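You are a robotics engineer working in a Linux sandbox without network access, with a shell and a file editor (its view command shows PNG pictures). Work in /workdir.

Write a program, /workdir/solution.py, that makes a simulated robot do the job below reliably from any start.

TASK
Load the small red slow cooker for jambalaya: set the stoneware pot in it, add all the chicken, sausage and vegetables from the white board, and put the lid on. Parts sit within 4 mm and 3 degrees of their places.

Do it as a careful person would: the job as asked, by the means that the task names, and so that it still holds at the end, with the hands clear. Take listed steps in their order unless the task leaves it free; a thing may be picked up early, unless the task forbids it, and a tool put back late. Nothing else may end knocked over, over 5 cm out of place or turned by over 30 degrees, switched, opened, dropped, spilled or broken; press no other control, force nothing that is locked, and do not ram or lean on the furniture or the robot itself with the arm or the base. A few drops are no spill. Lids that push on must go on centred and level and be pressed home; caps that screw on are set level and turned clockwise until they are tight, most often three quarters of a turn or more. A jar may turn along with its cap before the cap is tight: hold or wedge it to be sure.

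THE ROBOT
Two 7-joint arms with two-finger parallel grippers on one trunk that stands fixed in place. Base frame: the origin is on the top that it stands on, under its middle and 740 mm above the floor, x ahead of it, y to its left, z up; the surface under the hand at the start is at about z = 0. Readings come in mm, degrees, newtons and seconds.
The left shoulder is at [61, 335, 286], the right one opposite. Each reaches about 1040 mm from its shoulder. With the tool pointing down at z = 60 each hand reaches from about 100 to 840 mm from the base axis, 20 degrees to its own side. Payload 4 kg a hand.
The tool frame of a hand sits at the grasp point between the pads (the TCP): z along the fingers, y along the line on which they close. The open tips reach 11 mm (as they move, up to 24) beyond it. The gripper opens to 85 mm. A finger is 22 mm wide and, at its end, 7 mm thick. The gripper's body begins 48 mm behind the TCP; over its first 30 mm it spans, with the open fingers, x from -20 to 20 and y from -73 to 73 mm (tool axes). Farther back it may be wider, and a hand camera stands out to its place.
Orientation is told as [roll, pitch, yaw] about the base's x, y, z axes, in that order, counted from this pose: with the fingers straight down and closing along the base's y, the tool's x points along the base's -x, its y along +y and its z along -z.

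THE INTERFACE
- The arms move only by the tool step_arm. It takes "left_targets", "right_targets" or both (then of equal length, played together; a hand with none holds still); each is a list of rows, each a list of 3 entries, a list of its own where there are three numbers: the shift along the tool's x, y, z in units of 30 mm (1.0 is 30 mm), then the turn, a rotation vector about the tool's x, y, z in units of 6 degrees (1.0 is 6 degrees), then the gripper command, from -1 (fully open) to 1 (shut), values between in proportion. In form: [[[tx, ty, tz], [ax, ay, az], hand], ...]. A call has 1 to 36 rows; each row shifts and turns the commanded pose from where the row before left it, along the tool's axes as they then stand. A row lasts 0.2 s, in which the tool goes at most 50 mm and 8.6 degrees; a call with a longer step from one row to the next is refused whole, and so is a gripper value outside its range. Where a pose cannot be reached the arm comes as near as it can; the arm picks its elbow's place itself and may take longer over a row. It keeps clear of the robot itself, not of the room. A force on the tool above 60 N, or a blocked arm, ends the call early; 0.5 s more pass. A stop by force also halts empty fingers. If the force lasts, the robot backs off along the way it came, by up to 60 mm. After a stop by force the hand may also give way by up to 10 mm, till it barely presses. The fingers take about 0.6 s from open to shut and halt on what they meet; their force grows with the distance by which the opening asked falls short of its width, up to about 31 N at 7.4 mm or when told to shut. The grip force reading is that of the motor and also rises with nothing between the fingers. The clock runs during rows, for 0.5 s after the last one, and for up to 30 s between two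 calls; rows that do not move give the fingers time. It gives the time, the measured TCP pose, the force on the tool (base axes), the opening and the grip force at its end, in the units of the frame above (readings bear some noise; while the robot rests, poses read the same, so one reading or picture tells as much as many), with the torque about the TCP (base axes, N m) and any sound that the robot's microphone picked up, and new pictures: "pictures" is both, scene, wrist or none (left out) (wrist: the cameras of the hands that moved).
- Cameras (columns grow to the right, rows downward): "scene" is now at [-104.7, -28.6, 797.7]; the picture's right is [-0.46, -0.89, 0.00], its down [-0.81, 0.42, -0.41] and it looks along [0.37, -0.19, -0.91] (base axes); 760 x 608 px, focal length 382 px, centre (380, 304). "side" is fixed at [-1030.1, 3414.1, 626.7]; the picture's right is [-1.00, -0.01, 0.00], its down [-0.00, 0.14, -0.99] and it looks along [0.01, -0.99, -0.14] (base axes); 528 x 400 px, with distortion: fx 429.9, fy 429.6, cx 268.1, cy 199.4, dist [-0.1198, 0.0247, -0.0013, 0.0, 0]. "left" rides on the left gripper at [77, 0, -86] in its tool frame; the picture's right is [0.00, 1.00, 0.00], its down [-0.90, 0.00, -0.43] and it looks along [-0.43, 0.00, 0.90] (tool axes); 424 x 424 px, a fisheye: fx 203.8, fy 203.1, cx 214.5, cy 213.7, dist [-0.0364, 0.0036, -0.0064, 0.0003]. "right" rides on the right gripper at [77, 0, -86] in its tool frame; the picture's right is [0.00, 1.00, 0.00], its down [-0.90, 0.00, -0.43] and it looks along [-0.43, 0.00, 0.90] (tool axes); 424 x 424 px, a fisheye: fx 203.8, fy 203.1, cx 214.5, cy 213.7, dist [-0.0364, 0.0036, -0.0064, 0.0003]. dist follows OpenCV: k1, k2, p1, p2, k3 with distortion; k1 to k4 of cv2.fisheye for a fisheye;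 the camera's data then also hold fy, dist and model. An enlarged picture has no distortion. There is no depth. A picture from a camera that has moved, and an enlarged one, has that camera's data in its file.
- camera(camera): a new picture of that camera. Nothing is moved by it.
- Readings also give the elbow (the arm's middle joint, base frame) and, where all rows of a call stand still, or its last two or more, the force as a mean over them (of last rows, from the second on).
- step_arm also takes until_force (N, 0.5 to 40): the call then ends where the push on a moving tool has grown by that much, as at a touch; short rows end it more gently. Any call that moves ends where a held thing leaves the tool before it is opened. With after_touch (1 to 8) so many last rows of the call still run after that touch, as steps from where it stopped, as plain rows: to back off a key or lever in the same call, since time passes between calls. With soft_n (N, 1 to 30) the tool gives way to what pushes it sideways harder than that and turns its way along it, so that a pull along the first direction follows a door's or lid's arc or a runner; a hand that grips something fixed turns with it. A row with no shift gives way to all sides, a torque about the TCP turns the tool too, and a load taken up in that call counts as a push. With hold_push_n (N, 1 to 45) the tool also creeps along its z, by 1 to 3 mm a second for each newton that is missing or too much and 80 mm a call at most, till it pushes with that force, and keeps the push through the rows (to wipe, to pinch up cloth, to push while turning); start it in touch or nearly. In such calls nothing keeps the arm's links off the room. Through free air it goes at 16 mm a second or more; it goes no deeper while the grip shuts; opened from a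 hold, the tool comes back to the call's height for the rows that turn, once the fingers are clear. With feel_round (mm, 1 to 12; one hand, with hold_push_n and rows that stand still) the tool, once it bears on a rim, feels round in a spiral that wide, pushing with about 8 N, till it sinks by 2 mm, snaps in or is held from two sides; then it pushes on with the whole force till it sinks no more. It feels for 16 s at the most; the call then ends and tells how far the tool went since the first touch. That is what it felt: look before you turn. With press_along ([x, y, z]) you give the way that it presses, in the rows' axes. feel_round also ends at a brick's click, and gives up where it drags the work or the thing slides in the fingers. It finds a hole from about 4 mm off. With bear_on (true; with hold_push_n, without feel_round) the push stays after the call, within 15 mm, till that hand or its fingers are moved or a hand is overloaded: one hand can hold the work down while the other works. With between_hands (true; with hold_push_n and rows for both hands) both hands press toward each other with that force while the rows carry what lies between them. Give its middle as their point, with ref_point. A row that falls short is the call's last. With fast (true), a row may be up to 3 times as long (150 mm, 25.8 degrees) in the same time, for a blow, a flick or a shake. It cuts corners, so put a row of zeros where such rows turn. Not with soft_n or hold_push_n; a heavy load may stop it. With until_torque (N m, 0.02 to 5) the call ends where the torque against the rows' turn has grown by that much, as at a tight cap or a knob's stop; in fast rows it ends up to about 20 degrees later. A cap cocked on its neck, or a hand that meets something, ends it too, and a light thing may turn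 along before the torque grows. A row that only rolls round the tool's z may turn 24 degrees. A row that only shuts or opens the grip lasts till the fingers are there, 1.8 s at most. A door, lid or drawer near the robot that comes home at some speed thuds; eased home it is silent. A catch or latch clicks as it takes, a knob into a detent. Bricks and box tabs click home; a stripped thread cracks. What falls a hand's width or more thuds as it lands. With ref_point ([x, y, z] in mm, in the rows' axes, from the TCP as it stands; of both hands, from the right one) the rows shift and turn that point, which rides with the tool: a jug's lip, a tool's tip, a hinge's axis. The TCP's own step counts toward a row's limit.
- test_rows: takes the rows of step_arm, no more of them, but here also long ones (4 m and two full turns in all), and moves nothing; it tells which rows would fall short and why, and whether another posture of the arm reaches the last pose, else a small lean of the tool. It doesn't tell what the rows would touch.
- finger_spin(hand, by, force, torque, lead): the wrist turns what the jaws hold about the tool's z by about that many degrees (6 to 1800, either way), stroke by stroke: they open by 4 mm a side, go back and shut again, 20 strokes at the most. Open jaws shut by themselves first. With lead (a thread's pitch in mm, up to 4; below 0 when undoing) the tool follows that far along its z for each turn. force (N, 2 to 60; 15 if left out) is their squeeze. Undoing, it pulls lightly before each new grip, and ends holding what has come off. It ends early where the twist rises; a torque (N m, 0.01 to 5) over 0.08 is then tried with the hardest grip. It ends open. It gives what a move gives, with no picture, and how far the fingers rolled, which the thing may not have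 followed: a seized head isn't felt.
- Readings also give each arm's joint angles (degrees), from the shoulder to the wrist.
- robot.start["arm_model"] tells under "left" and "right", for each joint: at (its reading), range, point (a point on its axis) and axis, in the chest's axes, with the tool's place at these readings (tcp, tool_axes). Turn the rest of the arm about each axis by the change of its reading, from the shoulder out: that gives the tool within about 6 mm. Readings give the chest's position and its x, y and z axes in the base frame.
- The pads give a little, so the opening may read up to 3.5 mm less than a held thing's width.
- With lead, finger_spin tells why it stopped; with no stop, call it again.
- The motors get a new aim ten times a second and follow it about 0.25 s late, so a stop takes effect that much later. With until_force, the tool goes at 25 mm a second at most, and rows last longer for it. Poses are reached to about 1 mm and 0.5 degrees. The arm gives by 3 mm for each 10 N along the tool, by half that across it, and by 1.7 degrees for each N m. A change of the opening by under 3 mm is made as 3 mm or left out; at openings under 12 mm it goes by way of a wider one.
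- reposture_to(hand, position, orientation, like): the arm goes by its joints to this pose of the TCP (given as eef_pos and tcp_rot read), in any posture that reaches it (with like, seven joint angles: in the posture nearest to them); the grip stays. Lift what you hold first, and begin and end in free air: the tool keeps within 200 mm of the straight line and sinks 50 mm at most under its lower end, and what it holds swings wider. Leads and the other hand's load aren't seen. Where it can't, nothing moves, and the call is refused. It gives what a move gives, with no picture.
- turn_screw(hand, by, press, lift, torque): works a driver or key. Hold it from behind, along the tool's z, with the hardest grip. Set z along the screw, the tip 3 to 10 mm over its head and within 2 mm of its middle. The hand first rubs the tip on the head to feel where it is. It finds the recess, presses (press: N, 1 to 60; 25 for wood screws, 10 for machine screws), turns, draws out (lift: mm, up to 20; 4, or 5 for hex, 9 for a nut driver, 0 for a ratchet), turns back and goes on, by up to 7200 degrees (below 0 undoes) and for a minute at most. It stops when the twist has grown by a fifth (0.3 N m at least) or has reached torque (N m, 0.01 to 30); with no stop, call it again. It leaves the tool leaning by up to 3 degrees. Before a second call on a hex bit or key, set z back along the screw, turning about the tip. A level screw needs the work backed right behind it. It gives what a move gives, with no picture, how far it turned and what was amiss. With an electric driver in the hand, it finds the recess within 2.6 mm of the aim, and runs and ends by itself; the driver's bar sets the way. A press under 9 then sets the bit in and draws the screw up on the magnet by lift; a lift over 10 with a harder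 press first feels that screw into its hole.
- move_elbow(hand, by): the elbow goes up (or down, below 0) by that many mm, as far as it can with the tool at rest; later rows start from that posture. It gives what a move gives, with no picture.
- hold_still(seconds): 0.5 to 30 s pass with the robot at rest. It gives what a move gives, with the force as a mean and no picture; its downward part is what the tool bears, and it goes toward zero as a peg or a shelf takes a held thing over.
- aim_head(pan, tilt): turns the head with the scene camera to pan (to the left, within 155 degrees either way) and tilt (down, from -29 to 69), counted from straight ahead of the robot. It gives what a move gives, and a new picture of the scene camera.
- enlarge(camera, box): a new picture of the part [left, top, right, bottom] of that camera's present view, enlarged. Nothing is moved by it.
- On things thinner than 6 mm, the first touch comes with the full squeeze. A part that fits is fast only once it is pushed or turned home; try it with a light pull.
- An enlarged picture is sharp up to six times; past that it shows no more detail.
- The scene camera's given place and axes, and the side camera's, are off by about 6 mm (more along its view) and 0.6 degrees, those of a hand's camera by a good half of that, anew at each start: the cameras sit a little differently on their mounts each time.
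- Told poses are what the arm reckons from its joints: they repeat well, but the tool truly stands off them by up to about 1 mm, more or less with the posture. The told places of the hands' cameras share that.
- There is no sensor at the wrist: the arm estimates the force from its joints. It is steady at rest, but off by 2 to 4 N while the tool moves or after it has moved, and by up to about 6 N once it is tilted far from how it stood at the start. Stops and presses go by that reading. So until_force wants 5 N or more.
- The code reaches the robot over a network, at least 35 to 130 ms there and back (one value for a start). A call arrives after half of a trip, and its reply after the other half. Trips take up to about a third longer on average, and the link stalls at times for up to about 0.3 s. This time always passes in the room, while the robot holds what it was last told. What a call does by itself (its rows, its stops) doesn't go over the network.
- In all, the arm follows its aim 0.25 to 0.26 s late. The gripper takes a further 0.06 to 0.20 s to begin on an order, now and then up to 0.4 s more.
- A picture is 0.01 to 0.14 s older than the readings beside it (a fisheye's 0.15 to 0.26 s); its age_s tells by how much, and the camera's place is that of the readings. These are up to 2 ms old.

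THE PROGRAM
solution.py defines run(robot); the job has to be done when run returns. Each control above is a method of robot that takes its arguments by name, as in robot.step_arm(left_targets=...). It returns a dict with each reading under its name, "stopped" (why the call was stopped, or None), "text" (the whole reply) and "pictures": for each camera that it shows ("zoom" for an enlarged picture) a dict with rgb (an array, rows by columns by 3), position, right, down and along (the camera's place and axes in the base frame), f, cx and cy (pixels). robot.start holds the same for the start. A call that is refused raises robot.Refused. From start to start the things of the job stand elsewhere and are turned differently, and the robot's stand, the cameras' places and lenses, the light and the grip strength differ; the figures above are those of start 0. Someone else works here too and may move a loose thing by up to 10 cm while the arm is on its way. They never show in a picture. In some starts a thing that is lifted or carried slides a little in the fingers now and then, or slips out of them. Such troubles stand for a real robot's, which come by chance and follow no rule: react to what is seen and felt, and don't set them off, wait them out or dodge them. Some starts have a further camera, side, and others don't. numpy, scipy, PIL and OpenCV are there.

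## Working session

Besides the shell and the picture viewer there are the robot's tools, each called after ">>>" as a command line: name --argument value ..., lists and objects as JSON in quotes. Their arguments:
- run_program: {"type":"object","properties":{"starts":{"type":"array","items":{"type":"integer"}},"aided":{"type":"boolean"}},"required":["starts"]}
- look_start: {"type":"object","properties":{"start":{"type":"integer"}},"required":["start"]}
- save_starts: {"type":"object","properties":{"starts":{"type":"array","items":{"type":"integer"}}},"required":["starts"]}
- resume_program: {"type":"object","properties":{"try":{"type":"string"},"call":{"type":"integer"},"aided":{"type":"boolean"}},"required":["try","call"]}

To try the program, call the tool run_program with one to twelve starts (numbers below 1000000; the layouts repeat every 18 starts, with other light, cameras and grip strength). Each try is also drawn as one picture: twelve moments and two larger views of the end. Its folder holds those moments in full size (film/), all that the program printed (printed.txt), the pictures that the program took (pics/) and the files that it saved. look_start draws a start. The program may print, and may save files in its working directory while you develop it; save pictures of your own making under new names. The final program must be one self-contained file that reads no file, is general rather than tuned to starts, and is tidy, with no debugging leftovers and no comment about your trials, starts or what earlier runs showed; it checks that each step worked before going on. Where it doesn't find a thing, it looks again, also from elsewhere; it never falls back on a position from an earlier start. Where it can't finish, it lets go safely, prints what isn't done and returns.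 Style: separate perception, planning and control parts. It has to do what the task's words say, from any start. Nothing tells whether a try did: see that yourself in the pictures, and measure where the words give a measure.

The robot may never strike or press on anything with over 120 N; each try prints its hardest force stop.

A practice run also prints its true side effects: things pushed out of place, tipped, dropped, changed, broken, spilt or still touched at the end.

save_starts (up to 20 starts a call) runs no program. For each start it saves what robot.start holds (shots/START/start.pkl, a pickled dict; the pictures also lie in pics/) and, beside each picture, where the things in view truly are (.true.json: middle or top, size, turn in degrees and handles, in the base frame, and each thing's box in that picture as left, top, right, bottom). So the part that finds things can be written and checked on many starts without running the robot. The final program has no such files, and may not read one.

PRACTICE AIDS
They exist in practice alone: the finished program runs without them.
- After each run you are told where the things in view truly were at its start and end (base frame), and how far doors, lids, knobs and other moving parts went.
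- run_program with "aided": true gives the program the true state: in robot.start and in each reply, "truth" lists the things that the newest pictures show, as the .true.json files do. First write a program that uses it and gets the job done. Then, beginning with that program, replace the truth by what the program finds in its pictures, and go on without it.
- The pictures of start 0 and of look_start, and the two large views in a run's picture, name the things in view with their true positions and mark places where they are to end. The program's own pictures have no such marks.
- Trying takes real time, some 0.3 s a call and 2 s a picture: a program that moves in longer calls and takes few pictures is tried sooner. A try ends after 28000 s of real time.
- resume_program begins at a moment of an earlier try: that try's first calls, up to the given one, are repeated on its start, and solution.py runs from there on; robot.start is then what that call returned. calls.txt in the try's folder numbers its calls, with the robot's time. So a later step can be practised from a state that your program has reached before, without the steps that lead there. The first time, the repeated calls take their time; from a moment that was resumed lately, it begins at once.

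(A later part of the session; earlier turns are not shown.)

```bash
cd /workdir && sed -n 1,560p solution.py
```

```text
"""Loads the small slow cooker: pot in, food in (in the recipe's order), lid on.

Lengths are millimetres and angles degrees, in the robot's base frame.
The file has four parts: perception, planning, control, and the job itself.
"""
import contextlib
import itertools
from dataclasses import dataclass, field

import cv2
import numpy as np
from scipy import ndimage, optimize
from scipy.spatial.transform import Rotation

# What the leaflet puts into the pot, in its order.
RECIPE = {"chicken": 2, "sausage": 3, "onion": 1, "pepper": 1, "celery": 2, "tomato": 2}

# Shapes of the things.
COOKER_R, COOKER_WELL_R, COOKER_TOP = 114.0, 96.0, 118.0
POT_R, POT_INNER_R, POT_BODY_R = 108.0, 84.5, 90.5
POT_TOP, POT_LEDGE, POT_FLANGE, POT_FLOOR = 96.0, 88.0, 82.0, 6.0
POT_LUG_R, POT_TAPER = 127.0, 0.095
POT_SEAT = COOKER_TOP - POT_FLANGE
LID_R, LID_EDGE, LID_DOME, LID_TOP = 96.0, 6.0, 28.0, 51.0
KNOB_R, KNOB_MIDDLE = 14.0, 42.0
BOARD_TOP, FOOD_MIDDLE, FOOD_R = 8.0, 15.0, 16.0
LEAFLET_WIDTH, LEAFLET_TOP, LEAFLET_DEPTH = 420.0, 265.0, 140.0

# The robot.
SIDES = ("left", "right")
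TOOL_DOWN = np.diag([-1.0, 1.0, -1.0])
CAMERA_AT = np.array([77.0, 0.0, -86.0])
FULL_OPENING = 85.0
SAFE_HEIGHT = 195.0
ALL_YAWS = range(0, 360, 30)
UP = np.array([0.0, 0.0, 1.0])


class Failure(Exception):
    """A step could not be done."""


def unit(vector):
    vector = np.asarray(vector, float)
    return vector / np.linalg.norm(vector, axis=-1, keepdims=True)


def heading(angle):
    """Level unit vector(s) at an angle from the x axis."""
    a = np.radians(angle)
    return np.stack([np.cos(a), np.sin(a), np.zeros_like(a)], -1)


def bearing(vector):
    return np.degrees(np.arctan2(vector[1], vector[0]))


def wrap(angle, period=360.0):
    return (angle + period / 2) % period - period / 2


def turn(axis, angle):
    return Rotation.from_rotvec(unit(axis) * angle, degrees=True).as_matrix()


def at_height(place, z):
    return np.array([place[0], place[1], z], float)


def level_distance(a, b):
    return float(np.hypot(a[0] - b[0], a[1] - b[1]))


@dataclass
class Pose:
    p: np.ndarray
    R: np.ndarray

    def shifted(self, by):
        return Pose(self.p + by, self.R)

    def turned(self, about, rotation):
        return Pose(about + rotation @ (self.p - about), rotation @ self.R)

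    def gap(self, other):
        """Distance and angle to another pose."""
        angle = Rotation.from_matrix(other.R @ self.R.T).magnitude()
        return np.linalg.norm(other.p - self.p), np.degrees(angle)

    def toward(self, other, share):
        spin = Rotation.from_matrix(other.R @ self.R.T).as_rotvec()
        return Pose(self.p + share * (other.p - self.p),
                    Rotation.from_rotvec(share * spin).as_matrix() @ self.R)


# ---------------------------------------------------------------------------
# Perception
# ---------------------------------------------------------------------------

# Colours are told as (light, pink, cool): log ratios, counted from the table's wood.
COLOUR_AXES = np.array([[1 / 3, 1 / 3, 1 / 3], [0.86, -1.37, 0.51], [-0.51, -0.35, 0.86]], np.float32)
LIGHT, PINK, COOL = range(3)
NEUTRAL = 0.33  # how cool grey, white and black things are


class Camera:
    """What is learnt about a hand camera: how it sits on its mount, and its colour cast."""

    def __init__(self):
        self.mount, self.wood = np.zeros(6), None

    def balance(self, colours):
        """The colour of the wood among these pixels: the peak that has a neutral peak beside it."""
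        colours = colours[colours[:, LIGHT] > 3]
        if self.wood is None:
            edges = np.arange(-1, 1, 0.01)
            counts = ndimage.gaussian_filter(np.histogram2d(*colours[:, 1:].T, bins=(edges, edges))[0], (2, 4))
            paired = counts * np.roll(counts, -round(NEUTRAL / 0.01), 1)
            self.wood = np.r_[4.2, edges[list(np.unravel_index(paired.argmax(), paired.shape))]]
        wood = self.wood
        for _ in range(3):
            near = np.linalg.norm(colours[:, 1:] - wood[1:], axis=1) < 0.1
            if near.mean() > 0.05:
                wood = np.median(colours[near], 0)
        return wood


class View:
    """A picture of a hand camera, and where it was taken from."""

    # Beyond this angle the lens shows nothing; from this slope on, the gripper may be in the way.
    FIELD, GRIPPER_SLOPE = 1.03, 0.12

    def __init__(self, picture, camera):
        self.camera = camera
        self.told = Pose(np.array(picture["position"], float), Rotation.from_matrix(
            np.stack([picture["right"], picture["down"], picture["along"]], 1)).as_matrix())
        self.focal = np.array([picture["f"], picture["fy"]])
        self.middle, self.dist = np.array([picture["cx"], picture["cy"]]), np.array(picture["dist"])
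        rgb = cv2.GaussianBlur(np.asarray(picture["rgb"], np.float32), (0, 0), 0.7)
        colours = np.log(rgb + 3) @ COLOUR_AXES.T
        self.colours = (colours - camera.balance(colours[::3, ::3].reshape(-1, 3))).astype(np.float32)

    def pose(self, mount=None):
        mount = self.camera.mount if mount is None else mount
        twist = Rotation.from_rotvec(mount[3:], degrees=True).as_matrix()
        return Pose(self.told.p + self.told.R @ mount[:3], self.told.R @ twist)

    @property
    def eye(self):
        return self.pose().p

    def sights(self, points):
        """Directions to the points, in the camera's axes."""
        pose = self.pose()
        return unit((points - pose.p) @ pose.R)

    def sample(self, points, whole=False):
        """Colours seen toward an array (rows, columns, 3) of points; NaN where there is no clear view."""
        sight = self.sights(points)
        angle = np.arccos(np.clip(sight[..., 2:], -1, 1))
        bent = angle * (1 + sum(k * angle ** (2 * i + 2) for i, k in enumerate(self.dist)))
        pixels = (self.middle + self.focal * bent * sight[..., :2] / np.maximum(np.sin(angle), 1e-9)).astype(np.float32)
        colours = cv2.remap(self.colours, pixels[..., 0], pixels[..., 1], cv2.INTER_LINEAR)
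        colours[(angle[..., 0] > self.FIELD) | (not whole) & (sight[..., 1] > self.GRIPPER_SLOPE)] = np.nan
        return colours

    def on_level(self, sights, z, mount=None):
        """Where the sights meet a level plane."""
        pose = self.pose(mount)
        rays = sights @ pose.R.T
        return pose.p + rays * ((z - pose.p[2]) / rays[..., 2:])


class Grid:
    """Square cells on a level plane; rows run along x and columns along y."""

    def __init__(self, low, high, step):
        self.step = step
        self.xs, self.ys = (np.arange(a, b + step / 2, step) for a, b in zip(low, high))
        self.shape = len(self.xs), len(self.ys)

    @classmethod
    def around(cls, centre, reach, step):
        return cls(np.array(centre[:2]) - reach, np.array(centre[:2]) + reach, step)

    def points(self, z):
        return np.stack([*np.meshgrid(self.xs, self.ys, indexing="ij"), np.full(self.shape, float(z))], -1)

    def place(self, row, column, z):
        return np.array([self.xs[0] + row * self.step, self.ys[0] + column * self.step, z])

    def ring(self, inner, outer):
        """Kernel of the cells between two radii."""
        n = int(outer / self.step)
        r = np.hypot(*np.mgrid[-n:n + 1, -n:n + 1]) * self.step
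        return ((r >= inner) & (r <= outer)).astype(np.float32)


TABLE = Grid((-100, -1250), (950, 900), 5.0)


def is_wood(colours):
    light, pink, cool = np.moveaxis(colours, -1, 0)
    return (np.abs(pink) < 0.1) & (np.abs(cool) < 0.14) & (light > -0.9)


def is_white(colours):
    light, pink, cool = np.moveaxis(colours, -1, 0)
    return (np.abs(pink) < 0.12) & (np.abs(cool - NEUTRAL) < 0.17) & (light > -0.8)


def is_black(colours):
    light, _, cool = np.moveaxis(colours, -1, 0)
    return (light < -1.3) | (light < -0.45) & (np.abs(cool - NEUTRAL) < 0.2)


def is_glass(colours):
    light, pink, cool = np.moveaxis(colours, -1, 0)
    return (np.abs(pink) < 0.1) & (np.abs(cool - 0.16) < 0.12) & (light > -0.9)


def is_blue(colours):
    light, pink, cool = np.moveaxis(colours, -1, 0)
    return (cool > 0.48) & (pink < 0) & (light > -1)


def warmth(colours):
    """Zero on all neutral things, light or dark, so that blurred edges of wood keep their place."""
    return np.exp(colours[..., LIGHT]) * (NEUTRAL - colours[..., COOL])


def brightness(colours):
    return np.exp(colours[..., LIGHT])


def backdrop(colours):
    """Higher on wood and on white things than on black ones, even where those shine."""
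    return warmth(colours) / NEUTRAL + 0.6 * brightness(colours)


def mean_over(values, seen, kernel):
    """Mean of the values over the seen cells under a kernel, and the share of it that is seen."""
    def total(a):
        return cv2.filter2D(a.astype(np.float32), -1, kernel / kernel.sum(), borderType=cv2.BORDER_CONSTANT)
    share = total(seen)
    return total(np.where(seen, values, 0)) / np.maximum(share, 1e-3), share


def peaks(score, least, apart):
    """Rows and columns of the local maxima, best first."""
    rows, columns = np.nonzero((score > least) & (score == ndimage.maximum_filter(score, apart)))
    order = np.argsort(-score[rows, columns])
    return list(zip(rows[order], columns[order]))


@dataclass
class Rim:
    """The edge of a round thing: its inside passes the test, and the signal rises outside it."""
    radius: float
    z: float
    test: callable
    signal: callable


@dataclass
class Tabs:
    """A pair of black handles, by where their sides show best."""
    radii: tuple
    z: float
    width: float


COOKER_RIM, COOKER_HANDLES = Rim(114.0, 116.5, is_white, warmth), Tabs((119.0, 129.0), 75.0, 58.0)
POT_RIM, POT_LUGS = Rim(107.4, 92.5, is_black, backdrop), Tabs((113.0, 123.0), 96.0, 50.0)
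LID_RIM, LID_BAND = Rim(97.0, 3.0, is_glass, warmth), Rim(91.2, 5.0, is_black, brightness)


@dataclass
class Vessel:
    """A round thing: the middle of its foot, and the direction of its handles."""
    centre: np.ndarray
    yaw: float = None


@dataclass
class Circle:
    """A level circle as traced in one view."""
    view: View
    centre: np.ndarray
    radius: float
    sights: np.ndarray
    share: float


def fit_circle(points, centre, radius, stiffness):
    """Robust circle through level points; its radius is drawn toward the given one."""
    guess = np.r_[centre[:2], radius]
    for scale in (6, 4, 3, 2, 1.5, 1.5, 1.5):
        offsets = points[:, :2] - guess[:2]
        misfit = np.linalg.norm(offsets, axis=1) - guess[2]
        weights = 1 / (1 + (misfit / scale) ** 2) ** 2
        J = np.c_[unit(offsets), np.ones(len(points))]
        guess = guess + np.linalg.solve(J.T @ (J * weights[:, None]) + np.diag([0.01, 0.01, stiffness]),
                                        J.T @ (weights * misfit) + [0, 0, stiffness * (radius - guess[2])])
    return at_height(guess, centre[2]), guess[2], np.abs(misfit)


def trace_circle(view, rim, foot, reach=16.0):
    """Follows the rim of a thing that stands near this place; None if too little of it shows."""
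    spokes, centre, size = heading(np.arange(0, 360, 2.0)), foot + rim.z * UP, rim.radius
    pixel = np.linalg.norm(centre - view.eye) / view.focal[0]
    for span in (reach, max(5.0, 3 * pixel), max(4.0, 2.5 * pixel)):
        radii = size + np.arange(-span - 6, span + 6.1, 0.25)
        profiles = rim.signal(view.sample(centre + spokes[:, None] * radii[:, None]))
        rises = ndimage.gaussian_filter(profiles, (0.5, 2.5 * pixel), order=(0, 1), mode=("wrap", "nearest"))[:, 24:-24]
        seen = np.isfinite(rises).all(1)
        if seen.sum() < 30:
            return None
        rises = rises[seen]
        strong = rises.max(1) > 0.35 * np.percentile(rises.max(1), 70)
        points = (centre + spokes[seen] * radii[24:-24][rises.argmax(1), None])[strong]
        if len(points) < 20:
            return None
        centre, size, misfit = fit_circle(points, centre, rim.radius, stiffness=3.0)
    good = misfit < max(1.0, 0.7 * pixel)
    return Circle(view, centre, size, view.sights(points[good]), good.mean() * len(points) / len(spokes))


def find_circle(view, rim, base=0.0, near=None, within=140.0):
    """The rim of a thing that stands at this height, or None."""
    grid = TABLE if near is None else Grid.around(near, within + rim.radius + 30, 4.0)
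    colours = view.sample(grid.points(base + rim.z))
    seen = np.isfinite(colours[..., 0])
    inside, share = mean_over(rim.test(colours), seen, grid.ring(0.6 * rim.radius, rim.radius - 2))
    outside, _ = mean_over(is_wood(colours), seen, grid.ring(rim.radius + 3, rim.radius + 16))
    score = inside * (inside + outside) * np.clip(share / 0.6, 0, 1)
    circles = [trace_circle(view, rim, grid.place(*peak, base)) for peak in peaks(score, 0.6, 15)[:4]]
    circles = [c for c in circles if c and c.share > 0.25 and abs(c.radius - rim.radius) < 0.045 * rim.radius]
    return max(circles, key=lambda c: c.share, default=None)


def agreed_vessel(circles, rim):
    """The thing whose rim most of these circles show, or None."""
    circles = [c for c in circles if c]
    groups = [[b for b in circles if np.linalg.norm(a.centre - b.centre) < 20] for a in circles]
    best = max(groups, key=lambda group: sum(c.share ** 2 for c in group), default=[])
    if sum(c.share for c in best) < 0.45:
        return None
    weights = [c.share ** 2 / np.sum((c.view.eye - c.centre) ** 2) for c in best]
    return Vessel(np.average([c.centre for c in best], 0, weights) - rim.z * UP)


def stands_there(view, rim, vessel):
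    """Whether a view, even a slanting or partly blocked one, shows the rim where it is thought to be."""
    circle = trace_circle(view, rim, vessel.centre)
    return bool(circle) and circle.share > 0.15 and level_distance(circle.centre, vessel.centre) < 7


def find_walls(views):
    """How far the table is seen to reach, ahead and to the right. Stray patches of its colour are outvoted."""
    votes = np.sum([ndimage.binary_opening(is_wood(view.sample(TABLE.points(0), whole=True)), iterations=2)
                    for view in views], 0)
    votes[TABLE.xs < 60] = 0
    rows, columns = votes.sum(1), votes.sum(0)
    return TABLE.xs[rows >= 0.05 * rows.max()].max(), TABLE.ys[columns >= 0.05 * columns.max()].min()


def calibrate(camera, circles, rim, foot):
    """Finds how the camera sits on its mount from its views of one rim.

    Gives the place of the rim's foot as it then comes out, or None if the views don't agree.
    """
    z, radius = foot[2] + rim.z, rim.radius

    def misfits(x):
        return [np.linalg.norm(c.view.on_level(c.sights, z, x[:6])[:, :2] - x[6:], axis=1) - radius for c in circles]

    def residuals(x):
        return np.concatenate([m * np.sqrt(2 / len(m)) / 0.6 for m in misfits(x)]
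                              + [x[:3] / [2.5, 2.5, 5.0], x[3:6] / 0.35])

    x = optimize.least_squares(residuals, np.r_[np.zeros(6), foot[:2]]).x
    if max(np.sqrt(np.mean(m ** 2)) for m in misfits(x)) > 1.5:
        return None
    camera.mount = x[:6]
    return at_height(x[6:], foot[2])


def centre_camera(camera, first, second):
    """Shifts the camera on its mount so that two sightings of one piece, taken from opposite sides, agree."""
    axes, apart = (first.view.told.R - second.view.told.R)[:2], (second.centre - first.centre)[:2]
    camera.mount[:3] += np.linalg.lstsq(axes, apart, rcond=None)[0]


def rough_yaw(views, foot, rim, tabs):
    """Direction of a pair of tabs, which look black from wherever the rim leaves them in sight."""
    angles, radius = np.arange(0, 360, 2.0), tabs.radii[1] - 3
    points = foot + tabs.z * UP + radius * heading(angles)
    black, seen = np.zeros(len(angles)), np.zeros(len(angles))
    for view in views:
        colours = view.sample(points[None])[0]
        passing = points + (view.eye - points) * (rim.z - tabs.z) / (view.eye[2] - points[0, 2])
        clear = np.isfinite(colours[:, 0]) & (np.linalg.norm((passing - foot)[:, :2], axis=1) > rim.radius + 3)
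        weight = clear / np.sum((view.eye - points) ** 2, 1) ** 2
        black += weight * ((colours[:, LIGHT] < -1) | (colours[:, LIGHT] < 0.1) & (colours[:, COOL] > 0.17))
        seen += weight
    share = np.where(seen > 0, black / np.maximum(seen, 1e-30), 0.4)
    steps = round(np.degrees(tabs.width / radius) / 2)
    score = ndimage.uniform_filter1d(share, steps, mode="wrap")
    score -= 0.3 * (np.roll(score, steps) + np.roll(score, -steps))
    return angles[(score + np.roll(score, len(angles) // 2)).argmax()]


def trace_tab(view, foot, yaw, tabs):
    """Direction of a tab from the middle of its vessel, by its two sides; None if they don't show."""
    offsets = np.arange(-tabs.width / 2 - 24, tabs.width / 2 + 24, 0.25)
    points = (foot + tabs.z * UP + np.linspace(*tabs.radii, 12)[:, None, None] * heading(yaw)
              + offsets[:, None] * heading(yaw + 90))
    rises = ndimage.gaussian_filter1d(backdrop(view.sample(points)).mean(0), 5, order=1, mode="nearest")
    if not np.isfinite(rises).all():
        return None
    first, second = np.meshgrid(np.arange(len(offsets)), np.arange(len(offsets)), indexing="ij")
    fits = np.abs(offsets[second] - offsets[first] - tabs.width) < 5
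    strength = np.where(fits, np.sqrt(np.maximum(-rises[first], 0) * np.maximum(rises[second], 0)), 0)
    if strength.max() < 0.006:
        return None
    sides = offsets[list(np.unravel_index(strength.argmax(), strength.shape))]
    return yaw + np.degrees(np.arctan2(sides.mean(), np.mean(tabs.radii)))


def find_yaw(views, foot, rim, tabs):
    """Direction of a pair of tabs, each traced from the nearest view; None if they don't show or disagree."""
    rough, found = rough_yaw(views, foot, rim, tabs), []
    for yaw in (rough, rough + 180):
        view = min(views, key=lambda v: level_distance(v.eye, foot + tabs.radii[0] * heading(yaw)))
        traced = trace_tab(view, foot, yaw, tabs)
        found += [] if traced is None else [traced - yaw]
    return rough + np.mean(found) if found and np.ptp(found) < 3 else None


def find_pot(view, near):
    """The pot, from a view above it; None if it isn't at the height of the given place."""
    circle = find_circle(view, POT_RIM, near[2], near)
    if circle is None or circle.share < 0.35:
        return None
    foot = at_height(circle.centre, near[2])
    return Vessel(foot, find_yaw([view], foot, POT_RIM, POT_LUGS))


def find_leaflets(views, back_wall):
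    """Front edges (right end, left end) of the leaflets that stand before the back wall."""
    maps = np.array([view.sample(TABLE.points(0)) for view in views])
    seen = np.isfinite(maps[..., 0]).sum(0)
    wood = is_wood(maps).any(0)
    evidence = is_white(maps).sum(0) / np.maximum(seen, 1) * ~wood
    x, y = np.mgrid[-20:21, -56:57] * TABLE.step
    scores, yaws = [], np.arange(-20, 21, 2.0)
    for yaw in yaws:
        behind, aside = (x * d[0] + y * d[1] for d in (heading(yaw), heading(yaw + 90)))
        face, front = (0 < behind) & (behind < 20), (-20 < behind) & (behind < 0)
        span, beyond = np.abs(aside) < LEAFLET_WIDTH / 2, np.abs(np.abs(aside) - LEAFLET_WIDTH / 2 - 15) < 15
        white, share = mean_over(evidence, seen > 0, face * span * 1.0)
        scores.append((white * mean_over(wood, seen > 0, front * span * 1.0)[0]
                       - 0.1 * mean_over(evidence, seen > 0, face * beyond * 1.0)[0]) * (share > 0.5))
    scores = np.array(scores) * (np.abs(TABLE.xs - back_wall + 230) < 120)[:, None]
    edges = []
    for row, column in peaks(scores.max(0), 0.3, 81):
        half = LEAFLET_WIDTH / 2 * heading(yaws[scores[:, row, column].argmax()] + 90)
        edges.append((TABLE.place(row, column, 0) - half, TABLE.place(row, column, 0) + half))
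    return edges


def find_lid(view, near=None):
    """The rim of the glass lid, if that lies on the table with its black knob in the middle; or None."""
    circle = find_circle(view, LID_RIM, near=near)
    if circle is None:
        return None
    knob = view.sample(Grid.around(circle.centre, 5, 2.5).points(LID_TOP - 3))
    return circle if is_black(knob).mean() > 0.6 else None


def find_knob(views, pot, near):
    """The middle of the lid's knob beside the pot, at whatever height: a black spot amid glass in all the views."""
    grid = Grid.around(near, 130, 2.5)
    points = np.array([grid.points(z) for z in np.arange(30, 125, 2.5)])
    scores = 1.0 * (np.linalg.norm((points - pot.centre)[..., :2], axis=3) > POT_LUG_R + 10)
    for view in views:
        colours = view.sample(grid.points(near[2]))
        seen = np.isfinite(colours[..., 0])
        spot, share = mean_over(is_black(colours), seen, grid.ring(0, KNOB_R + 4))
        around, _ = mean_over(is_wood(colours) | is_glass(colours), seen, grid.ring(KNOB_R + 10, KNOB_R + 18))
        cells = (view.on_level(view.sights(points), near[2]) - grid.place(0, 0, 0))[..., :2] / grid.step
        scores *= ndimage.map_coordinates(spot * share * np.minimum(around / 0.6, 1), np.moveaxis(cells, 3, 0), order=1)
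    return points.reshape(-1, 3)[scores.argmax()] if len(views) > 1 and scores.max() > 0.4 ** len(views) else None


@dataclass(eq=False)
class Piece:
    """A piece of food as seen in one view, with its outline as offsets from its middle."""
    kind: str
    centre: np.ndarray
    outline: np.ndarray
    view: View

    @property
    def slant(self):
        """How far from straight down it was seen, in degrees."""
        return np.degrees(np.arctan2(level_distance(self.view.eye, self.centre), self.view.eye[2] - self.centre[2]))


# Kinds of food by their pink and cool; a sausage shows its cut face or its skin.
FOOD_TINTS = {(0.22, 0.10): "chicken", (0.37, -0.06): "sausage", (0.46, -0.37): "sausage", (-0.03, 0.20): "onion",
              (-0.82, 0.03): "pepper", (-0.55, -0.27): "celery", (0.70, -0.35): "tomato"}


def kind_of(tint):
    return FOOD_TINTS[min(FOOD_TINTS, key=lambda known: np.linalg.norm(tint - known))]


def red_in_fingers(view, tool):
    """Whether something red shows between the finger tips of the hand at this pose."""
    y, z = np.meshgrid(np.linspace(-7, 7, 8), np.linspace(12, 28, 9))
    colours = view.sample(tool.p + y[..., None] * tool.R[:, 1] + z[..., None] * tool.R[:, 2], whole=True)
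    return np.mean(colours[..., PINK] > 0.35) > 0.3


def food_masks(colours, step):
    """Cells of red, of green and of pale food. Pale food lies between the wood and the board around it."""
    light, pink, cool = np.moveaxis(colours, -1, 0)
    seen, plain = np.isfinite(light), np.abs(pink + 0.015) < 0.075
    window = np.ones((2 * int(45 / step) + 1,) * 2, np.float32)
    level, share = mean_over(cool, seen & plain & (np.abs(cool) < 0.12), window)
    wood = np.where(share > 0.04, level, 0)
    white = seen & plain & (np.abs(cool - wood - NEUTRAL) < 0.09) & (light > -0.5)
    level, share = mean_over(cool - wood, white, window)
    board = np.where(share > 0.15, level, NEUTRAL + 0.03)
    pale = plain & (cool - wood > 0.105) & (cool - wood < board - 0.05) & (light > -0.6)
    return (pink > 0.115) & (light > -1.7), (pink < -0.25) & (cool < 0.3) & (light > -1.7), pale


def pieces_on_table(view, grid, cooker):
    points = grid.points(FOOD_MIDDLE)
    beyond = view.on_level(view.sights(points), 0)
    outside = np.linalg.norm((np.array([points, beyond]) - cooker.centre)[..., :2], axis=3).min(0) > COOKER_R + 1
    return find_pieces(view, grid, FOOD_MIDDLE, outside)


def pieces_on_rim(view, pot, on_table):
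    """The pieces on the pot's rim and lugs, from a view above its middle that may also show those on the table."""
    grid, z = Grid.around(pot.centre, POT_LUG_R + 60, 1.25), pot.centre[2] + POT_TOP + FOOD_MIDDLE
    outside = np.linalg.norm((grid.points(z) - pot.centre)[..., :2], axis=2) > POT_INNER_R - 5
    behind = [view.on_level(view.sights(piece.centre), z) for piece in on_table]
    return [piece for piece in find_pieces(view, grid, z, outside)
            if level_distance(piece.centre, pot.centre) < POT_LUG_R + 8
            and all(level_distance(piece.centre, place) > 12 for place in behind)]


def find_pieces(view, grid, z, allowed):
    """The pieces of food at this height in the allowed cells; what lies on the blue tray is not meant."""
```

```bash
cd /workdir && sed -n 560,1130p solution.py
```

```text
    """The pieces of food at this height in the allowed cells; what lies on the blue tray is not meant."""
    smooth = cv2.GaussianBlur(view.sample(grid.points(z)), (0, 0), 1.2 / grid.step)
    masks, seen = [mask & allowed for mask in food_masks(smooth, grid.step)], np.isfinite(smooth[..., 0])
    blue = is_blue(smooth)
    tray = ndimage.binary_fill_holes(blue) | (mean_over(blue, seen & ~masks[0], grid.ring(28, 40))[0] > 0.55)
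    cut_off = ndimage.binary_dilation(~seen, border_value=True, iterations=2)
    pieces = []
    for mask, pale in zip(masks, (False, False, True)):
        mask = cv2.morphologyEx(mask.astype(np.uint8), cv2.MORPH_OPEN, grid.ring(0, 5.5).astype(np.uint8))
        depth = cv2.distanceTransform(mask, cv2.DIST_L2, 5) * grid.step
        labels = ndimage.label(mask)[0]
        for label, box in enumerate(ndimage.find_objects(labels), 1):
            cells = np.argwhere(labels[box] == label) + [box[0].start, box[1].start]
            if not 260 < len(cells) * grid.step ** 2 < (1300 if pale else 3200) or cut_off[tuple(cells.T)].any():
                continue
            for part in split_blob(cells, depth[tuple(cells.T)], grid.step):
                middle = part.mean(0)
                centre, offsets = grid.place(*middle, z), (part - middle) * grid.step
                radii = np.linalg.norm(offsets, axis=1)
                if radii.max() > 32 or tray[tuple(middle.round().astype(int))]:
                    continue
                tint = np.median(smooth[tuple(part[radii < 10].T)], 0)[1:]
                if pale and not stands_out(view, centre, tint):
                    continue
                pieces.append(Piece(kind_of(tint), centre, cv2.convexHull(offsets.astype(np.float32))[:, 0], view))
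    return pieces


def stands_out(view, centre, tint):
    """Whether a pale patch is a thing of its own: greener than what is around it, and unlike most of that."""
    around = view.sample(centre + np.linspace(22, 27, 4)[:, None, None] * heading(np.arange(0, 360, 6.0)))
    around = around[np.isfinite(around[..., 0])]
    return tint[0] - np.median(around[:, PINK]) < -0.016 and np.mean(np.abs(around[:, COOL] - tint[1]) > 0.06) > 0.75


def split_blob(cells, depths, step):
    """Shares a blob's cells among the pieces that touch in it."""
    seeds, free = [], depths > 7
    while free.any():
        seeds.append(cells[free][depths[free].argmax()])
        free &= np.linalg.norm(cells - seeds[-1], axis=1) * step > 23
    if not seeds:
        return []
    nearest = np.linalg.norm(cells[:, None] - np.array(seeds), axis=2).argmin(1)
    return [cells[nearest == i] for i in range(len(seeds))]


def read_ground(view, points):
    """Shares of these points that are raised (board or tray), and that other food takes up."""
    colours = view.sample(points)
    return 1 - is_wood(colours).mean(), np.mean((colours[..., PINK] > 0.13) | (colours[..., PINK] < -0.3))


def find_contents(view, pot):
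    """Places on the pot's floor that food takes up."""
    points = Grid.around(pot.centre, POT_INNER_R, 4.0).points(pot.centre[2] + POT_FLOOR + FOOD_MIDDLE)
    colours = view.sample(points)
    taken = (np.linalg.norm((points - pot.centre)[..., :2], axis=2) < POT_INNER_R - 8) & (colours[..., LIGHT] > -1.5)
    taken &= (np.abs(colours[..., PINK]) > 0.16) | (colours[..., LIGHT] > -0.3)
    return points[ndimage.binary_opening(taken, np.ones((3, 3)))]


@dataclass
class Scene:
    """What is known of the room and of the things in it."""
    walls: tuple
    leaflets: list = field(default_factory=list)
    cooker: Vessel = None
    pot: Vessel = None
    lid: Vessel = None
    food: list = field(default_factory=list)

    @property
    def pot_is_in(self):
        return bool(self.pot) and self.pot.centre[2] > POT_SEAT / 2

    def place_pot(self, pot):
        """Lists the pot. If it is in the cooker and far from where that was, they have moved together."""
        self.pot = pot
        if self.pot_is_in and not (self.cooker and level_distance(pot.centre, self.cooker.centre) < 12):
            self.cooker = Vessel(at_height(pot.centre, 0))

    def find_vessels(self, views):
        """Lists the cooker, the pot and the lid from overviews; of what hasn't moved, the closer measure is kept."""
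        def newer(known, found):
            return known if not found or known and np.linalg.norm(known.centre - found.centre) < 12 else found

        pots = [find_circle(view, POT_RIM, z) for view in views for z in (0, POT_SEAT)]
        self.place_pot(newer(self.pot, agreed_vessel(pots, POT_RIM)))
        if not self.pot_is_in:
            self.cooker = newer(self.cooker, agreed_vessel([find_circle(v, COOKER_RIM) for v in views], COOKER_RIM))
        self.lid = newer(self.lid, agreed_vessel([find_lid(view) for view in views], LID_RIM))

    def floor_at(self, place):
        """How far the lid, if it lies there, keeps the fingers off the table."""
        share = (level_distance(place, self.lid.centre) - 12) / LID_R if self.lid else 1
        return LID_DOME - (LID_DOME - LID_EDGE) * share ** 2 if share < 1 else 0

    def note(self, pieces):
        """Lists pieces of food in place of their earlier sightings."""
        for piece in pieces:
            self.food = [p for p in self.food if level_distance(p.centre, piece.centre) > 20] + [piece]


# ---------------------------------------------------------------------------
# Planning
# ---------------------------------------------------------------------------

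def tip_reach(opening):
    """How far the finger tips stand beyond the TCP."""
    return 24.0 - 57.0 + np.sqrt(57.0 ** 2 - (opening / 2 - 6.2) ** 2)


def hand_balls(opening):
    """Balls (x, y, z, radius) in the tool frame: the fingers, and the rest of the hand."""
    half, tip = opening / 2, tip_reach(opening)
    fingers = [(x, s * (half + out), tip - back, r)
               for s in (-1, 1) for x in (-6.5, 6.5)
               for out, back, r in ((3.5, 4.5, 4.5), (4, 14, 5), (5, 25, 6), (7, 36, 7.5))]
    body = [(0, s * y, z, r) for s in (-1, 1)
            for y, z, r in ((half + 17, tip - 52, 15), (38 + 0.42 * half, -58, 18), (50, -78, 19))]
    body += [(0, 0, -72, 26), (0, 0, -102, 38), (0, 0, -135, 42), (78, 0, -97, 21), (52, 0, -103, 13)]
    body += [(58, y, -150, 22) for y in (-28, 0, 28)] + [(-44, -7, -94, 14), (-44, 7, -94, 14), (-44, 0, -112, 16)]
    return np.array(fingers, float), np.array(body, float)


def spin_z(angles):
    c, s, o = np.cos(angles), np.sin(angles), np.zeros_like(angles)
    return np.stack([c, -s, o, s, c, o, o, o, o + 1], -1).reshape(-1, 3, 3)


def spin_y(angles):
    c, s, o = np.cos(angles), np.sin(angles), np.zeros_like(angles)
    return np.stack([c, o, s, o, o + 1, o, -s, o, c], -1).reshape(-1, 3, 3)


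class Kinematics:
    """One arm's geometry. All methods work on many postures at once."""

    # Inside these joint ranges the arm follows rows with the least joint motion.
    LOW = np.array([-150.0, -105, -150, 14, -150, -106, -150])
    HIGH = np.array([150.0, 105, 150, 139, 150, 106, 150])
    LINK_R = 46.0
    # Space that the robot keeps between its two arms, as an addition to a ball.
    GUARD = np.array([0.0, 0.0, 0.0, 24.0])

    def __init__(self, start, side):
        model = start["arm_model"][side]
        chest, origin = np.array(start["chest axes"]).T, np.array(start["chest position"])
        self.at = np.array(model["at"])
        self.points = np.array(model["point"]) @ chest.T + origin
        self.axes = unit(np.array(model["axis"]) @ chest.T)
        self.tcp = chest @ np.array(model["tcp"]) + origin
        self.tool = Rotation.from_matrix(chest @ np.array(model["tool_axes"]).T).as_matrix()
        self.skew = np.array([np.cross(np.eye(3), a) for a in self.axes])
        tcp, tool, points, axes = (v[0] for v in self.forward(np.zeros((1, 7))))
        self.shoulder = at_height(points[0], points[1, 2])
        self.upper, self.fore = points[3, 2] - points[1, 2], points[5, 2] - points[3, 2]
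        self.hand = tcp[2] - points[5, 2]
        across = unit(axes[1] * [1, 1, 0])
        self.frame = np.stack([np.cross(across, UP), across, UP], 1)
        self.signs = np.sign([a @ (across if i % 2 else UP) for i, a in enumerate(axes)])
        self.tool_at_zero = self.frame.T @ tool

    def forward(self, q):
        """TCP, tool axes, and a point and the axis of each joint."""
        angle = np.radians(q - self.at)[:, :, None, None]
        spins = np.eye(3) + np.sin(angle) * self.skew + (1 - np.cos(angle)) * (self.skew @ self.skew)
        R, t = np.tile(np.eye(3), (len(q), 1, 1)), np.zeros((len(q), 3))
        points, axes = [], []
        for i in range(7):
            points.append(R @ self.points[i] + t)
            axes.append(R @ self.axes[i])
            R = R @ spins[:, i]
            t = points[-1] - R @ self.points[i]
        return R @ self.tcp + t, R @ self.tool, np.stack(points, 1), np.stack(axes, 1)

    def pose(self, q):
        p, R, _, _ = self.forward(q[None])
        return Pose(p[0], R[0])

    def settle(self, q, p, R, rounds):
        """Least joint motion from q to the poses; also tells which were reached."""
        for _ in range(rounds + 1):
            now, axes_now, points, axes = self.forward(q)
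            error = np.concatenate([(p - now) / 1000, np.cross(axes_now, R, axis=1).sum(2) / 2], 1)
            J = np.concatenate([np.cross(axes, now[:, None] - points) / 1000, axes], 2)
            gain = np.linalg.solve(J.transpose(0, 2, 1) @ J + 1e-5 * np.eye(6), error[..., None])
            q = q + np.clip(np.degrees(J @ gain)[..., 0], -20, 20)
        return q, np.abs(error).max(1) < 2e-3

    def within(self, q):
        return np.all((q >= self.LOW) & (q <= self.HIGH), -1)

    def postures(self, poses, rolls=(-50, -25, 0, 25, 50)):
        """Elbow-up postures for the poses, and for each the index of its pose."""
        index = np.repeat(np.arange(len(poses)), len(rolls))
        p, R = np.array([a.p for a in poses])[index], np.array([a.R for a in poses])[index]
        wrist = (p - self.hand * R[:, :, 2] - self.shoulder) @ self.frame
        bend = ((wrist ** 2).sum(1) - self.upper ** 2 - self.fore ** 2) / (2 * self.upper * self.fore)
        t4 = np.arccos(np.clip(bend, -1, 1)) * self.signs[3]
        t3 = np.radians(np.tile(rolls, len(poses)).astype(float))
        lower = np.stack([np.sin(t4) * np.cos(t3), np.sin(t4) * np.sin(t3), np.cos(t4)], 1) * self.fore
        out = np.hypot(wrist[:, 0], wrist[:, 1]) * self.signs[3]
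        skew = np.arcsin(np.clip(lower[:, 1] / out, -1, 1))
        t1 = np.arctan2(wrist[:, 1] / out, wrist[:, 0] / out) - skew
        t2 = np.arctan2(out * np.cos(skew), wrist[:, 2]) - np.arctan2(lower[:, 0], lower[:, 2] + self.upper)
        forearm = self.frame @ spin_z(t1) @ spin_y(t2) @ spin_z(t3) @ spin_y(t4)
        W = forearm.transpose(0, 2, 1) @ R @ self.tool_at_zero.T
        s = self.signs[5]
        t6 = s * np.arccos(np.clip(W[:, 2, 2], -1, 1))
        t5, t7 = np.arctan2(s * W[:, 1, 2], s * W[:, 0, 2]), np.arctan2(s * W[:, 2, 1], -s * W[:, 2, 0])
        q = wrap(np.degrees(np.stack([t1, t2, t3, t4, t5, t6, t7], 1)) * self.signs)
        q, reached = self.settle(q, p, R, 3)
        good = reached & self.within(q)
        return q[good], index[good]

    def reaches(self, poses):
        """Which of the poses some posture reaches."""
        return np.isin(np.arange(len(poses)), self.postures(poses)[1])

    def balls(self, q, opening):
        """Balls of the fingers, of the rest of the hand, and of the arm's links."""
        p, R, points, _ = self.forward(q)
        parts = []
        for local in hand_balls(opening):
            centres = p[:, None] + local[:, :3] @ R.transpose(0, 2, 1)
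            parts.append(np.concatenate([centres, np.broadcast_to(local[:, 3:], (len(q), len(local), 1))], 2))
        chain = (points[:, 1], points[:, 3], points[:, 5], p - 175 * R[:, :, 2])
        links = [a + (b - a) * s for a, b, n in zip(chain, chain[1:], (8, 7, 3)) for s in np.arange(1, n + 1) / n]
        radii = np.full((len(q), len(links), 1), self.LINK_R)
        radii[:, (6, 7, 8, 14)] += 12
        return parts + [np.concatenate([np.stack(links, 1), radii], 2)]

    def column(self):
        """Balls of the fixed part, from the table to the shoulder."""
        return np.array([(*self.shoulder[:2], z, 50.0) for z in np.linspace(20, self.shoulder[2], 7)])


def ring_distance(points, centre, inner, outer, top):
    """Distance of points to an upright tube that stands on the table."""
    r = np.hypot(points[..., 0] - centre[0], points[..., 1] - centre[1])
    side = np.maximum(r - outer, inner - r) if inner else r - outer
    above = points[..., 2] - top
    return np.hypot(np.maximum(side, 0), np.maximum(above, 0)) + np.minimum(np.maximum(side, above), 0)


def ball_distance(points, balls):
    flat = points.reshape(-1, 3)
    squares = (flat ** 2).sum(1)[:, None] - 2 * flat @ balls[:, :3].T + (balls[:, :3] ** 2).sum(1)
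    return (np.sqrt(np.maximum(squares, 0)) - balls[:, 3]).min(1).reshape(points.shape[:-1])


MAST = np.array([(0, 0, 15, 54), (0, 0, 55, 48)]
                + [(x, y, 108, 24) for x in range(-100, 70, 20) for y in (-9, 9)]
                + [(-0.2 * z + 20, 0, z, 32) for z in range(130, 700, 35)] + [(-105, 0, 780, 90)], float)


def tab_balls(vessel, angle, radius, aside, z, size):
    """Balls for a pair of parts that stand out of a vessel, at an angle from its handles."""
    yaw = vessel.yaw + angle
    return np.array([(*vessel.centre + r * heading(yaw) + s * heading(yaw + 90) + z * UP, size)
                     for r in (-radius, radius) for s in (-aside, 0, aside)])


class Obstacles:
    """What the arms must keep off, as simple solids: the scene without the thing to be handled, and further balls."""

    def __init__(self, scene, balls=(), without=None):
        (self.back_wall, self.side_wall), self.leaflets = scene.walls, scene.leaflets
        cooker, pot, lid = (None if thing is without else thing for thing in (scene.cooker, scene.pot, scene.lid))
        self.tubes, balls = [], [MAST, *balls]
        if cooker:
            self.tubes += [(cooker.centre, COOKER_WELL_R, COOKER_R, COOKER_TOP)]
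            if cooker.yaw is not None:
                balls += [tab_balls(cooker, 0, 120, 20, 70, 15), tab_balls(cooker, 90, 114, 25, 50, 15)]
        if pot:
            self.tubes += [(pot.centre, POT_INNER_R - 2, POT_R, pot.centre[2] + POT_TOP)]
            if pot.yaw is not None:
                balls += [tab_balls(pot, 0, 116, 16, POT_TOP - 10, 11)]
        if lid:
            self.tubes += [(lid.centre, 0, r, lid.centre[2] + z)
                           for r, z in ((LID_R, 12), (0.7 * LID_R, LID_DOME), (KNOB_R, LID_TOP))]
        self.balls = np.vstack(balls)

    def in_sight(self, eye, place, margin=0.0):
        """Whether the line from a place to the eye is clear."""
        return self.distance(np.linspace(place, eye, 40)[:30]).min() > margin

    def in_the_open(self, place):
        """Whether a piece of food could lie at this place."""
        inside = any(level_distance(place, centre) < outer for centre, _, outer, _ in self.tubes)
        return not inside and place[0] > -40 and self.distance(place + [[0, 0, 0], [12, 0, 0]]).min() > 4

    def distance(self, points):
        x, y, z = np.moveaxis(points, -1, 0)
        nearest = np.minimum(self.back_wall - x, y - self.side_wall)
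        slant = np.hypot(LEAFLET_TOP, LEAFLET_DEPTH)
        for a, b in self.leaflets:
            along = unit(b - a)
            s = (x - a[0]) * along[0] + (y - a[1]) * along[1]
            behind = (x - a[0]) * along[1] - (y - a[1]) * along[0]
            face = np.maximum((z * LEAFLET_DEPTH - behind * LEAFLET_TOP) / slant, z - LEAFLET_TOP)
            beside = np.maximum(-s, s - np.linalg.norm(b - a))
            nearest = np.minimum(nearest, np.maximum(face, beside))
        for tube in self.tubes:
            nearest = np.minimum(nearest, ring_distance(points, *tube))
        return np.minimum(nearest, ball_distance(points, self.balls))


@dataclass
class Plan:
    """A chosen route. The hand rises to lead[0], then crosses to lead[1], by the path's postures if there are any."""
    index: int
    lead: list
    path: list
    route: list
    score: float


class Planner:
    """Finds postures and paths for one arm among obstacles."""

    # Room that the links want more than the hand does.
    LINK_MARGIN = 12.0

    def __init__(self, kinematics, obstacles, opening):
        self.kin, self.obstacles, self.opening = kinematics, obstacles, opening

    def room(self, q, fingers=True):
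        """Least free space around the arm in each posture."""
        tips, hand, links = self.kin.balls(q, self.opening)
        body = np.concatenate([hand, links + [0, 0, 0, self.LINK_MARGIN]], 1)
        free = np.minimum(self.obstacles.distance(body[..., :3]), body[..., 2] - 20) - body[..., 3]
        outer = np.concatenate([hand, links[:, -4:]], 1)
        own = ball_distance(outer[..., :3], self.kin.column()) - outer[..., 3] - self.LINK_MARGIN
        folded = np.linalg.norm(hand[:, :, None, :3] - links[:, None, :5, :3], axis=3).min(2) - hand[..., 3]
        least = np.min([free.min(1), own.min(1), folded.min(1) - self.kin.LINK_R - self.LINK_MARGIN], 0)
        if fingers:
            least = np.minimum(least, (self.obstacles.distance(tips[..., :3]) - tips[..., 3]).min(1))
        return least

    def follow(self, q, routes, fingers=True):
        """Foresees how postures follow straight rows through their routes of poses.

        Returns the last postures and the least room on the way (-inf where out of reach).
        """
        least = self.room(q, fingers)
        p, R, _, _ = self.kin.forward(q)
        for poses in zip(*routes):
            shift = np.array([a.p for a in poses]) - p
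            spin = Rotation.from_matrix(np.array([a.R for a in poses]) @ R.transpose(0, 2, 1)).as_rotvec()
            steps = int(np.ceil(max(np.linalg.norm(shift, axis=1).max() / 25,
                                    np.linalg.norm(spin, axis=1).max() / 0.12, 1)))
            part = Rotation.from_rotvec(spin / steps).as_matrix()
            least[np.linalg.norm(spin, axis=1) > np.radians(170)] = -np.inf  # half a turn may go either way
            for _ in range(steps):
                p, R = p + shift / steps, part @ R
                before = q
                q, reached = self.kin.settle(q, p, R, 2)
                sound = reached & self.kin.within(q) & (np.abs(q - before).max(1) < 18)
                least = np.where(sound, np.minimum(least, self.room(q, fingers)), -np.inf)
        return q, least

    def sweep_room(self, a, b, lowest):
        """Least room on the straight joint path from a to b; the TCP has to stay above lowest."""
        q = np.linspace(a, b, int(np.abs(b - a).max() / 2.5) + 2)
        if self.kin.forward(q)[0][:, 2].min() < lowest:
            return -np.inf
        return self.room(q).min()

    def path(self, start, goal, wanted=20.0):
        """Postures that lead from start to goal by straight joint paths, or None."""
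        ends = np.array([start, goal])
        needed = min(wanted, self.room(ends).min() - 3)
        lowest = min(self.kin.forward(ends)[0][:, 2].min() - 15, 120)

        def clear(a, b):
            return bool(self.sweep_room(a, b, lowest) >= needed)

        if clear(start, goal):
            return [goal]
        random = np.random.default_rng(0)
        for spread in (12, 25, 45):
            share = random.uniform(0, 1, (400, 1))
            vias = start + share * (goal - start) + random.normal(0, spread, (400, 7))
            vias = np.clip(vias, self.kin.LOW, self.kin.HIGH)
            vias = vias[(self.room(vias) > needed + 10) & (self.kin.forward(vias)[0][:, 2] > lowest + 30)]
            vias = vias[np.argsort(np.linalg.norm(vias - start, axis=1) + np.linalg.norm(vias - goal, axis=1))][:60]
            firsts, lasts = [], []
            for via in vias:
                first, last = clear(start, via), clear(via, goal)
                if first and last:
                    return [via, goal]
                firsts += [via] * first
                lasts += [via] * last
            for a, b in itertools.product(firsts[:8], lasts[:8]):
                if clear(a, b):
                    return [a, b, goal]
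        return None

    def rise(self, now, height):
        """The posture after going straight up toward a height, as far as there is reach and room."""
        here = self.kin.pose(now)
        lifts = max(height - here.p[2], 0) * np.linspace(1, 0.2, 5)
        q, room = self.follow(np.tile(now, (len(lifts), 1)), [[here.shifted(lift * UP)] for lift in lifts])
        free = np.flatnonzero(room >= min(self.room(now[None])[0] - 2, 3))
        return q[free[0]] if len(free) else now

    def choose(self, now, routes, costs, wanted=15.0, fingers=True, safe=SAFE_HEIGHT):
        """The best of some routes of poses, with the way to its first pose; None if all are blocked."""
        raised = self.rise(now, safe)[None]
        top = self.kin.pose(raised[0])
        leads = [[top, first.shifted(UP * max(safe - first.p[2], 0))] for first, *_ in routes]
        q, index = self.kin.postures([lead[1] for lead in leads])
        straight, lead_room = self.follow(np.repeat(raised, len(routes), 0), [lead[1:] for lead in leads])
        direct = np.flatnonzero(lead_room >= min(wanted, self.room(raised)[0] - 1))
        q, index = np.vstack([straight[direct], q]), np.r_[direct, index]
        free = self.room(q) > 3
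        q, index, by_rows = q[free], index[free], (np.arange(len(q)) < len(direct))[free]
        if not len(q):
            return None
        _, room = self.follow(q, [routes[i] for i in index], fingers)
        effort = np.abs(q - now).max(1) * np.where(by_rows, 0.02, 0.05) + 3 * ~by_rows + 0.02 * np.abs(q[:, 2])
        score = np.minimum(room, wanted) - effort - np.asarray(costs)[index]
        for j in [j for j in np.argsort(-score) if room[j] > 1][:5]:
            path = [] if by_rows[j] else self.path(raised[0], q[j])
            if path is not None:
                return Plan(index[j], leads[index[j]], path, routes[index[j]], score[j])
        return None

    def choose_first(self, now, offers, **options):
        """The best route of the first offer (routes and their costs) that has a free one, or None."""
        return next(filter(None, (self.choose(now, *offer, **options) for offer in offers)), None)


def pointing_down(yaw):
    return turn(UP, yaw) @ TOOL_DOWN


def camera_pose(eye, R):
    """Tool pose with these axes that puts the hand camera at the eye."""
    return Pose(eye - R @ CAMERA_AT, R)


def look_poses(target, distance, lean, yaws):
    """Tool poses whose camera looks at the target from a distance, along lines that lean so far from upright."""
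    tilts = [turn(heading(azimuth), lean) for azimuth in (range(0, 360, 45) if lean else [0])]
    return [camera_pose(target + distance * tilt @ UP, tilt @ pointing_down(yaw)) for tilt in tilts for yaw in yaws]


def backed(pose, distance):
    """The pose drawn back along the fingers."""
    return pose.shifted(-distance * pose.R[:, 2])


def rim_grip(centre, azimuth, flip, lean=25.0):
    """Tool pose that pinches the pot's rim; the outer finger tip, far down on the wall, keeps the pot level."""
    out, s, c = heading(azimuth), np.sin(np.radians(lean)), np.cos(np.radians(lean))
    along, across = -s * out - c * UP, c * out - s * UP
    flange = (POT_R - 0.6) * out + (POT_FLANGE + 0.6) * UP
    width = (flange - POT_INNER_R * out - POT_LEDGE * UP) @ across
    depth = (POT_R - 0.6 - POT_BODY_R) / (s - POT_TAPER * c)
    tcp = flange + (depth - tip_reach(width)) * along - width / 2 * across
    y = across * flip
    return Pose(centre + tcp, np.stack([np.cross(y, along), y, along], 1))


def pot_release(pose):
    """Lowers the pot from where the outer finger meets the cooker.

    The far side is tilted down onto its seat, the fingers open, and the near side slides down the outer
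    finger as that leans back and draws out.
    """
    out = -unit(pose.R[:, 2] * [1, 1, 0])
    side, axis = np.sign(pose.R[:, 1] @ out), np.cross(out, UP)
    tip = backed(pose, -tip_reach(20)).p + 9 * side * pose.R[:, 1]
    tilted = pose.turned(tip, turn(axis, 13.5)).shifted(3 * UP)
    opened = tilted.shifted(2 * UP - 7 * side * tilted.R[:, 1])
    leaned = opened.turned(tip + 5 * UP, turn(axis, -26))
    clear = leaned.shifted(26 * out)
    return [tilted, opened, leaned, clear, backed(clear, 55)]


def pot_routes(pot, cooker, askew):
    """Ways to carry the pot: before the grip, the grip, just lifted, five poses aloft, in the cooker, the release.

    Its lugs end so far askew from the cooker's handles.
    """
    routes, costs = [], []
    least = wrap(cooker.yaw + askew - pot.yaw, 180)
    twists = (least, least - np.copysign(180, least))
    for aside, lug, flip, twist in itertools.product(range(30, 151, 8), (0, 180), (-1, 1), twists):
        def held(share, z):
            place = pot.centre + share * (cooker.centre - pot.centre)
            return rim_grip(at_height(place, z), pot.yaw + lug + aside + share * twist, flip)
        grip, lowest = held(0, 0), held(1, POT_SEAT + 44)
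        aloft = [held(share, COOKER_TOP + 32) for share in np.linspace(0, 1, 5)]
        routes.append([backed(grip, 90), grip, held(0, 30), *aloft, lowest, *pot_release(lowest)])
        costs.append(0.02 * abs(twist))
    return routes, costs


def lug_routes(pot, cooker):
    """Ways to pinch the seated pot across a lug and slide it toward its place: above, pinch, the slide, above."""
    twist = wrap(cooker.yaw - pot.yaw, 180)
    twist = np.clip(twist + np.clip(0.15 * twist, -0.6, 0.6), -40, 40)  # the fingers give a little
    shift = (cooker.centre - pot.centre) * [1, 1, 0]
    shares = np.linspace(0, 1, int(abs(twist) / 8) + 2)[1:]
    routes = []
    for yaw, flip in itertools.product((pot.yaw, pot.yaw + 180), (-90, 90)):
        middle = pot.centre + (POT_INNER_R + POT_LUG_R) / 2 * heading(yaw) + (POT_TOP + 5) * UP
        pinch = Pose(middle, pointing_down(yaw + flip))
        slide = [pinch.turned(pot.centre, turn(UP, share * twist)).shifted(share * shift) for share in shares]
        routes.append([backed(pinch, 60), pinch, *slide, backed(slide[-1], 60)])
    return routes, np.zeros(len(routes))


def piece_routes(piece, pitches, rolls, shunned=()):
    """Ways to take a piece of food (before the grip, the grip, lifted, drawn back), with costs and widths.

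    Grips across a narrow, steady width with the bare table under the fingers cost least; shunned yaws cost more.
    """
    yaws = np.arange(0, 180, 7.5)
    extents = piece.outline @ heading(yaws + 90)[:, :2].T
    widths, middles = np.ptp(extents, axis=0), (extents.max(0) + extents.min(0)) / 2
    unsteady = widths - ndimage.minimum_filter1d(widths, 11, mode="wrap")
    choices, floor = [], piece.centre[2] - FOOD_MIDDLE
    for yaw, width, middle, wobble in zip(yaws, widths, middles, unsteady):
        place = at_height(piece.centre + middle * heading(yaw + 90), max(floor, BOARD_TOP))
        aside = np.linspace(width / 2 + 4, width / 2 + 20, 9)
        footprint = (place + np.linspace(-14, 14, 9)[:, None, None] * heading(yaw)
                     + np.r_[-aside, aside][:, None] * heading(yaw + 90))
        raised, taken = read_ground(piece.view, footprint)
        cost = 1.2 * wobble + 0.3 * width + 12 * min(raised, 0.5) + 60 * taken
        cost += 7 * sum(abs(wrap(yaw - other, 180)) < 25 for other in shunned)
        choices.append((cost, yaw, place if raised > 0.45 else at_height(place, floor), width))
    choices.sort(key=lambda choice: choice[0])
    routes, costs, across = [], [], []
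    for cost, yaw, place, width in choices[:12]:
        for flip, pitch, roll in itertools.product((0, 180), pitches, rolls):
            R = turn(heading(yaw + 90), pitch) @ turn(heading(yaw), roll) @ pointing_down(yaw + flip)
            dip = 11 * abs(R[2, 0]) + (width / 2 + 18) * abs(R[2, 1])
            tips = place + 11 * R[:, 2] * [1, 1, 0] + (2.5 + dip) * UP
            grip = backed(Pose(tips, R), tip_reach(20))
            routes.append([backed(grip, 85), grip, grip.shifted(12 * UP), backed(grip.shifted(12 * UP), 85)])
            costs.append(cost - choices[0][0] + 0.12 * abs(pitch) + 0.4 * abs(roll))
            across.append(width)
    return routes, np.array(costs), across


def hover_poses(vessel):
    """Poses high over the middle of a vessel."""
    return [Pose(at_height(vessel.centre, SAFE_HEIGHT + 30), pointing_down(yaw)) for yaw in ALL_YAWS]


def drop_routes(pot, contents, tilt):
    """Ways to let a piece go just over the pot's floor, or over the food where that is full: above, and in it."""
    spots = [pot.centre + r * heading(a) for r, step in ((44, 30), (22, 60), (0, 360)) for a in range(0, 360, step)]
    routes, costs = [], []
    for spot, yaw in itertools.product(spots, ALL_YAWS):
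        free = np.linalg.norm((contents - spot)[:, :2], axis=1).min(initial=26)
        low = Pose(spot + (POT_FLOOR + 53 - free + tip_reach(20)) * UP, tilt @ pointing_down(yaw))
        routes.append([Pose(at_height(low.p, SAFE_HEIGHT), low.R), low])
        costs.append(-0.5 * free - 0.08 * level_distance(spot, pot.centre))
    return routes, costs


def lid_routes(lid, pot):
    """Ways to carry the lid by its knob: before the grip, the grip, aloft, over the pot, on the pot."""
    routes, costs = [], []
```

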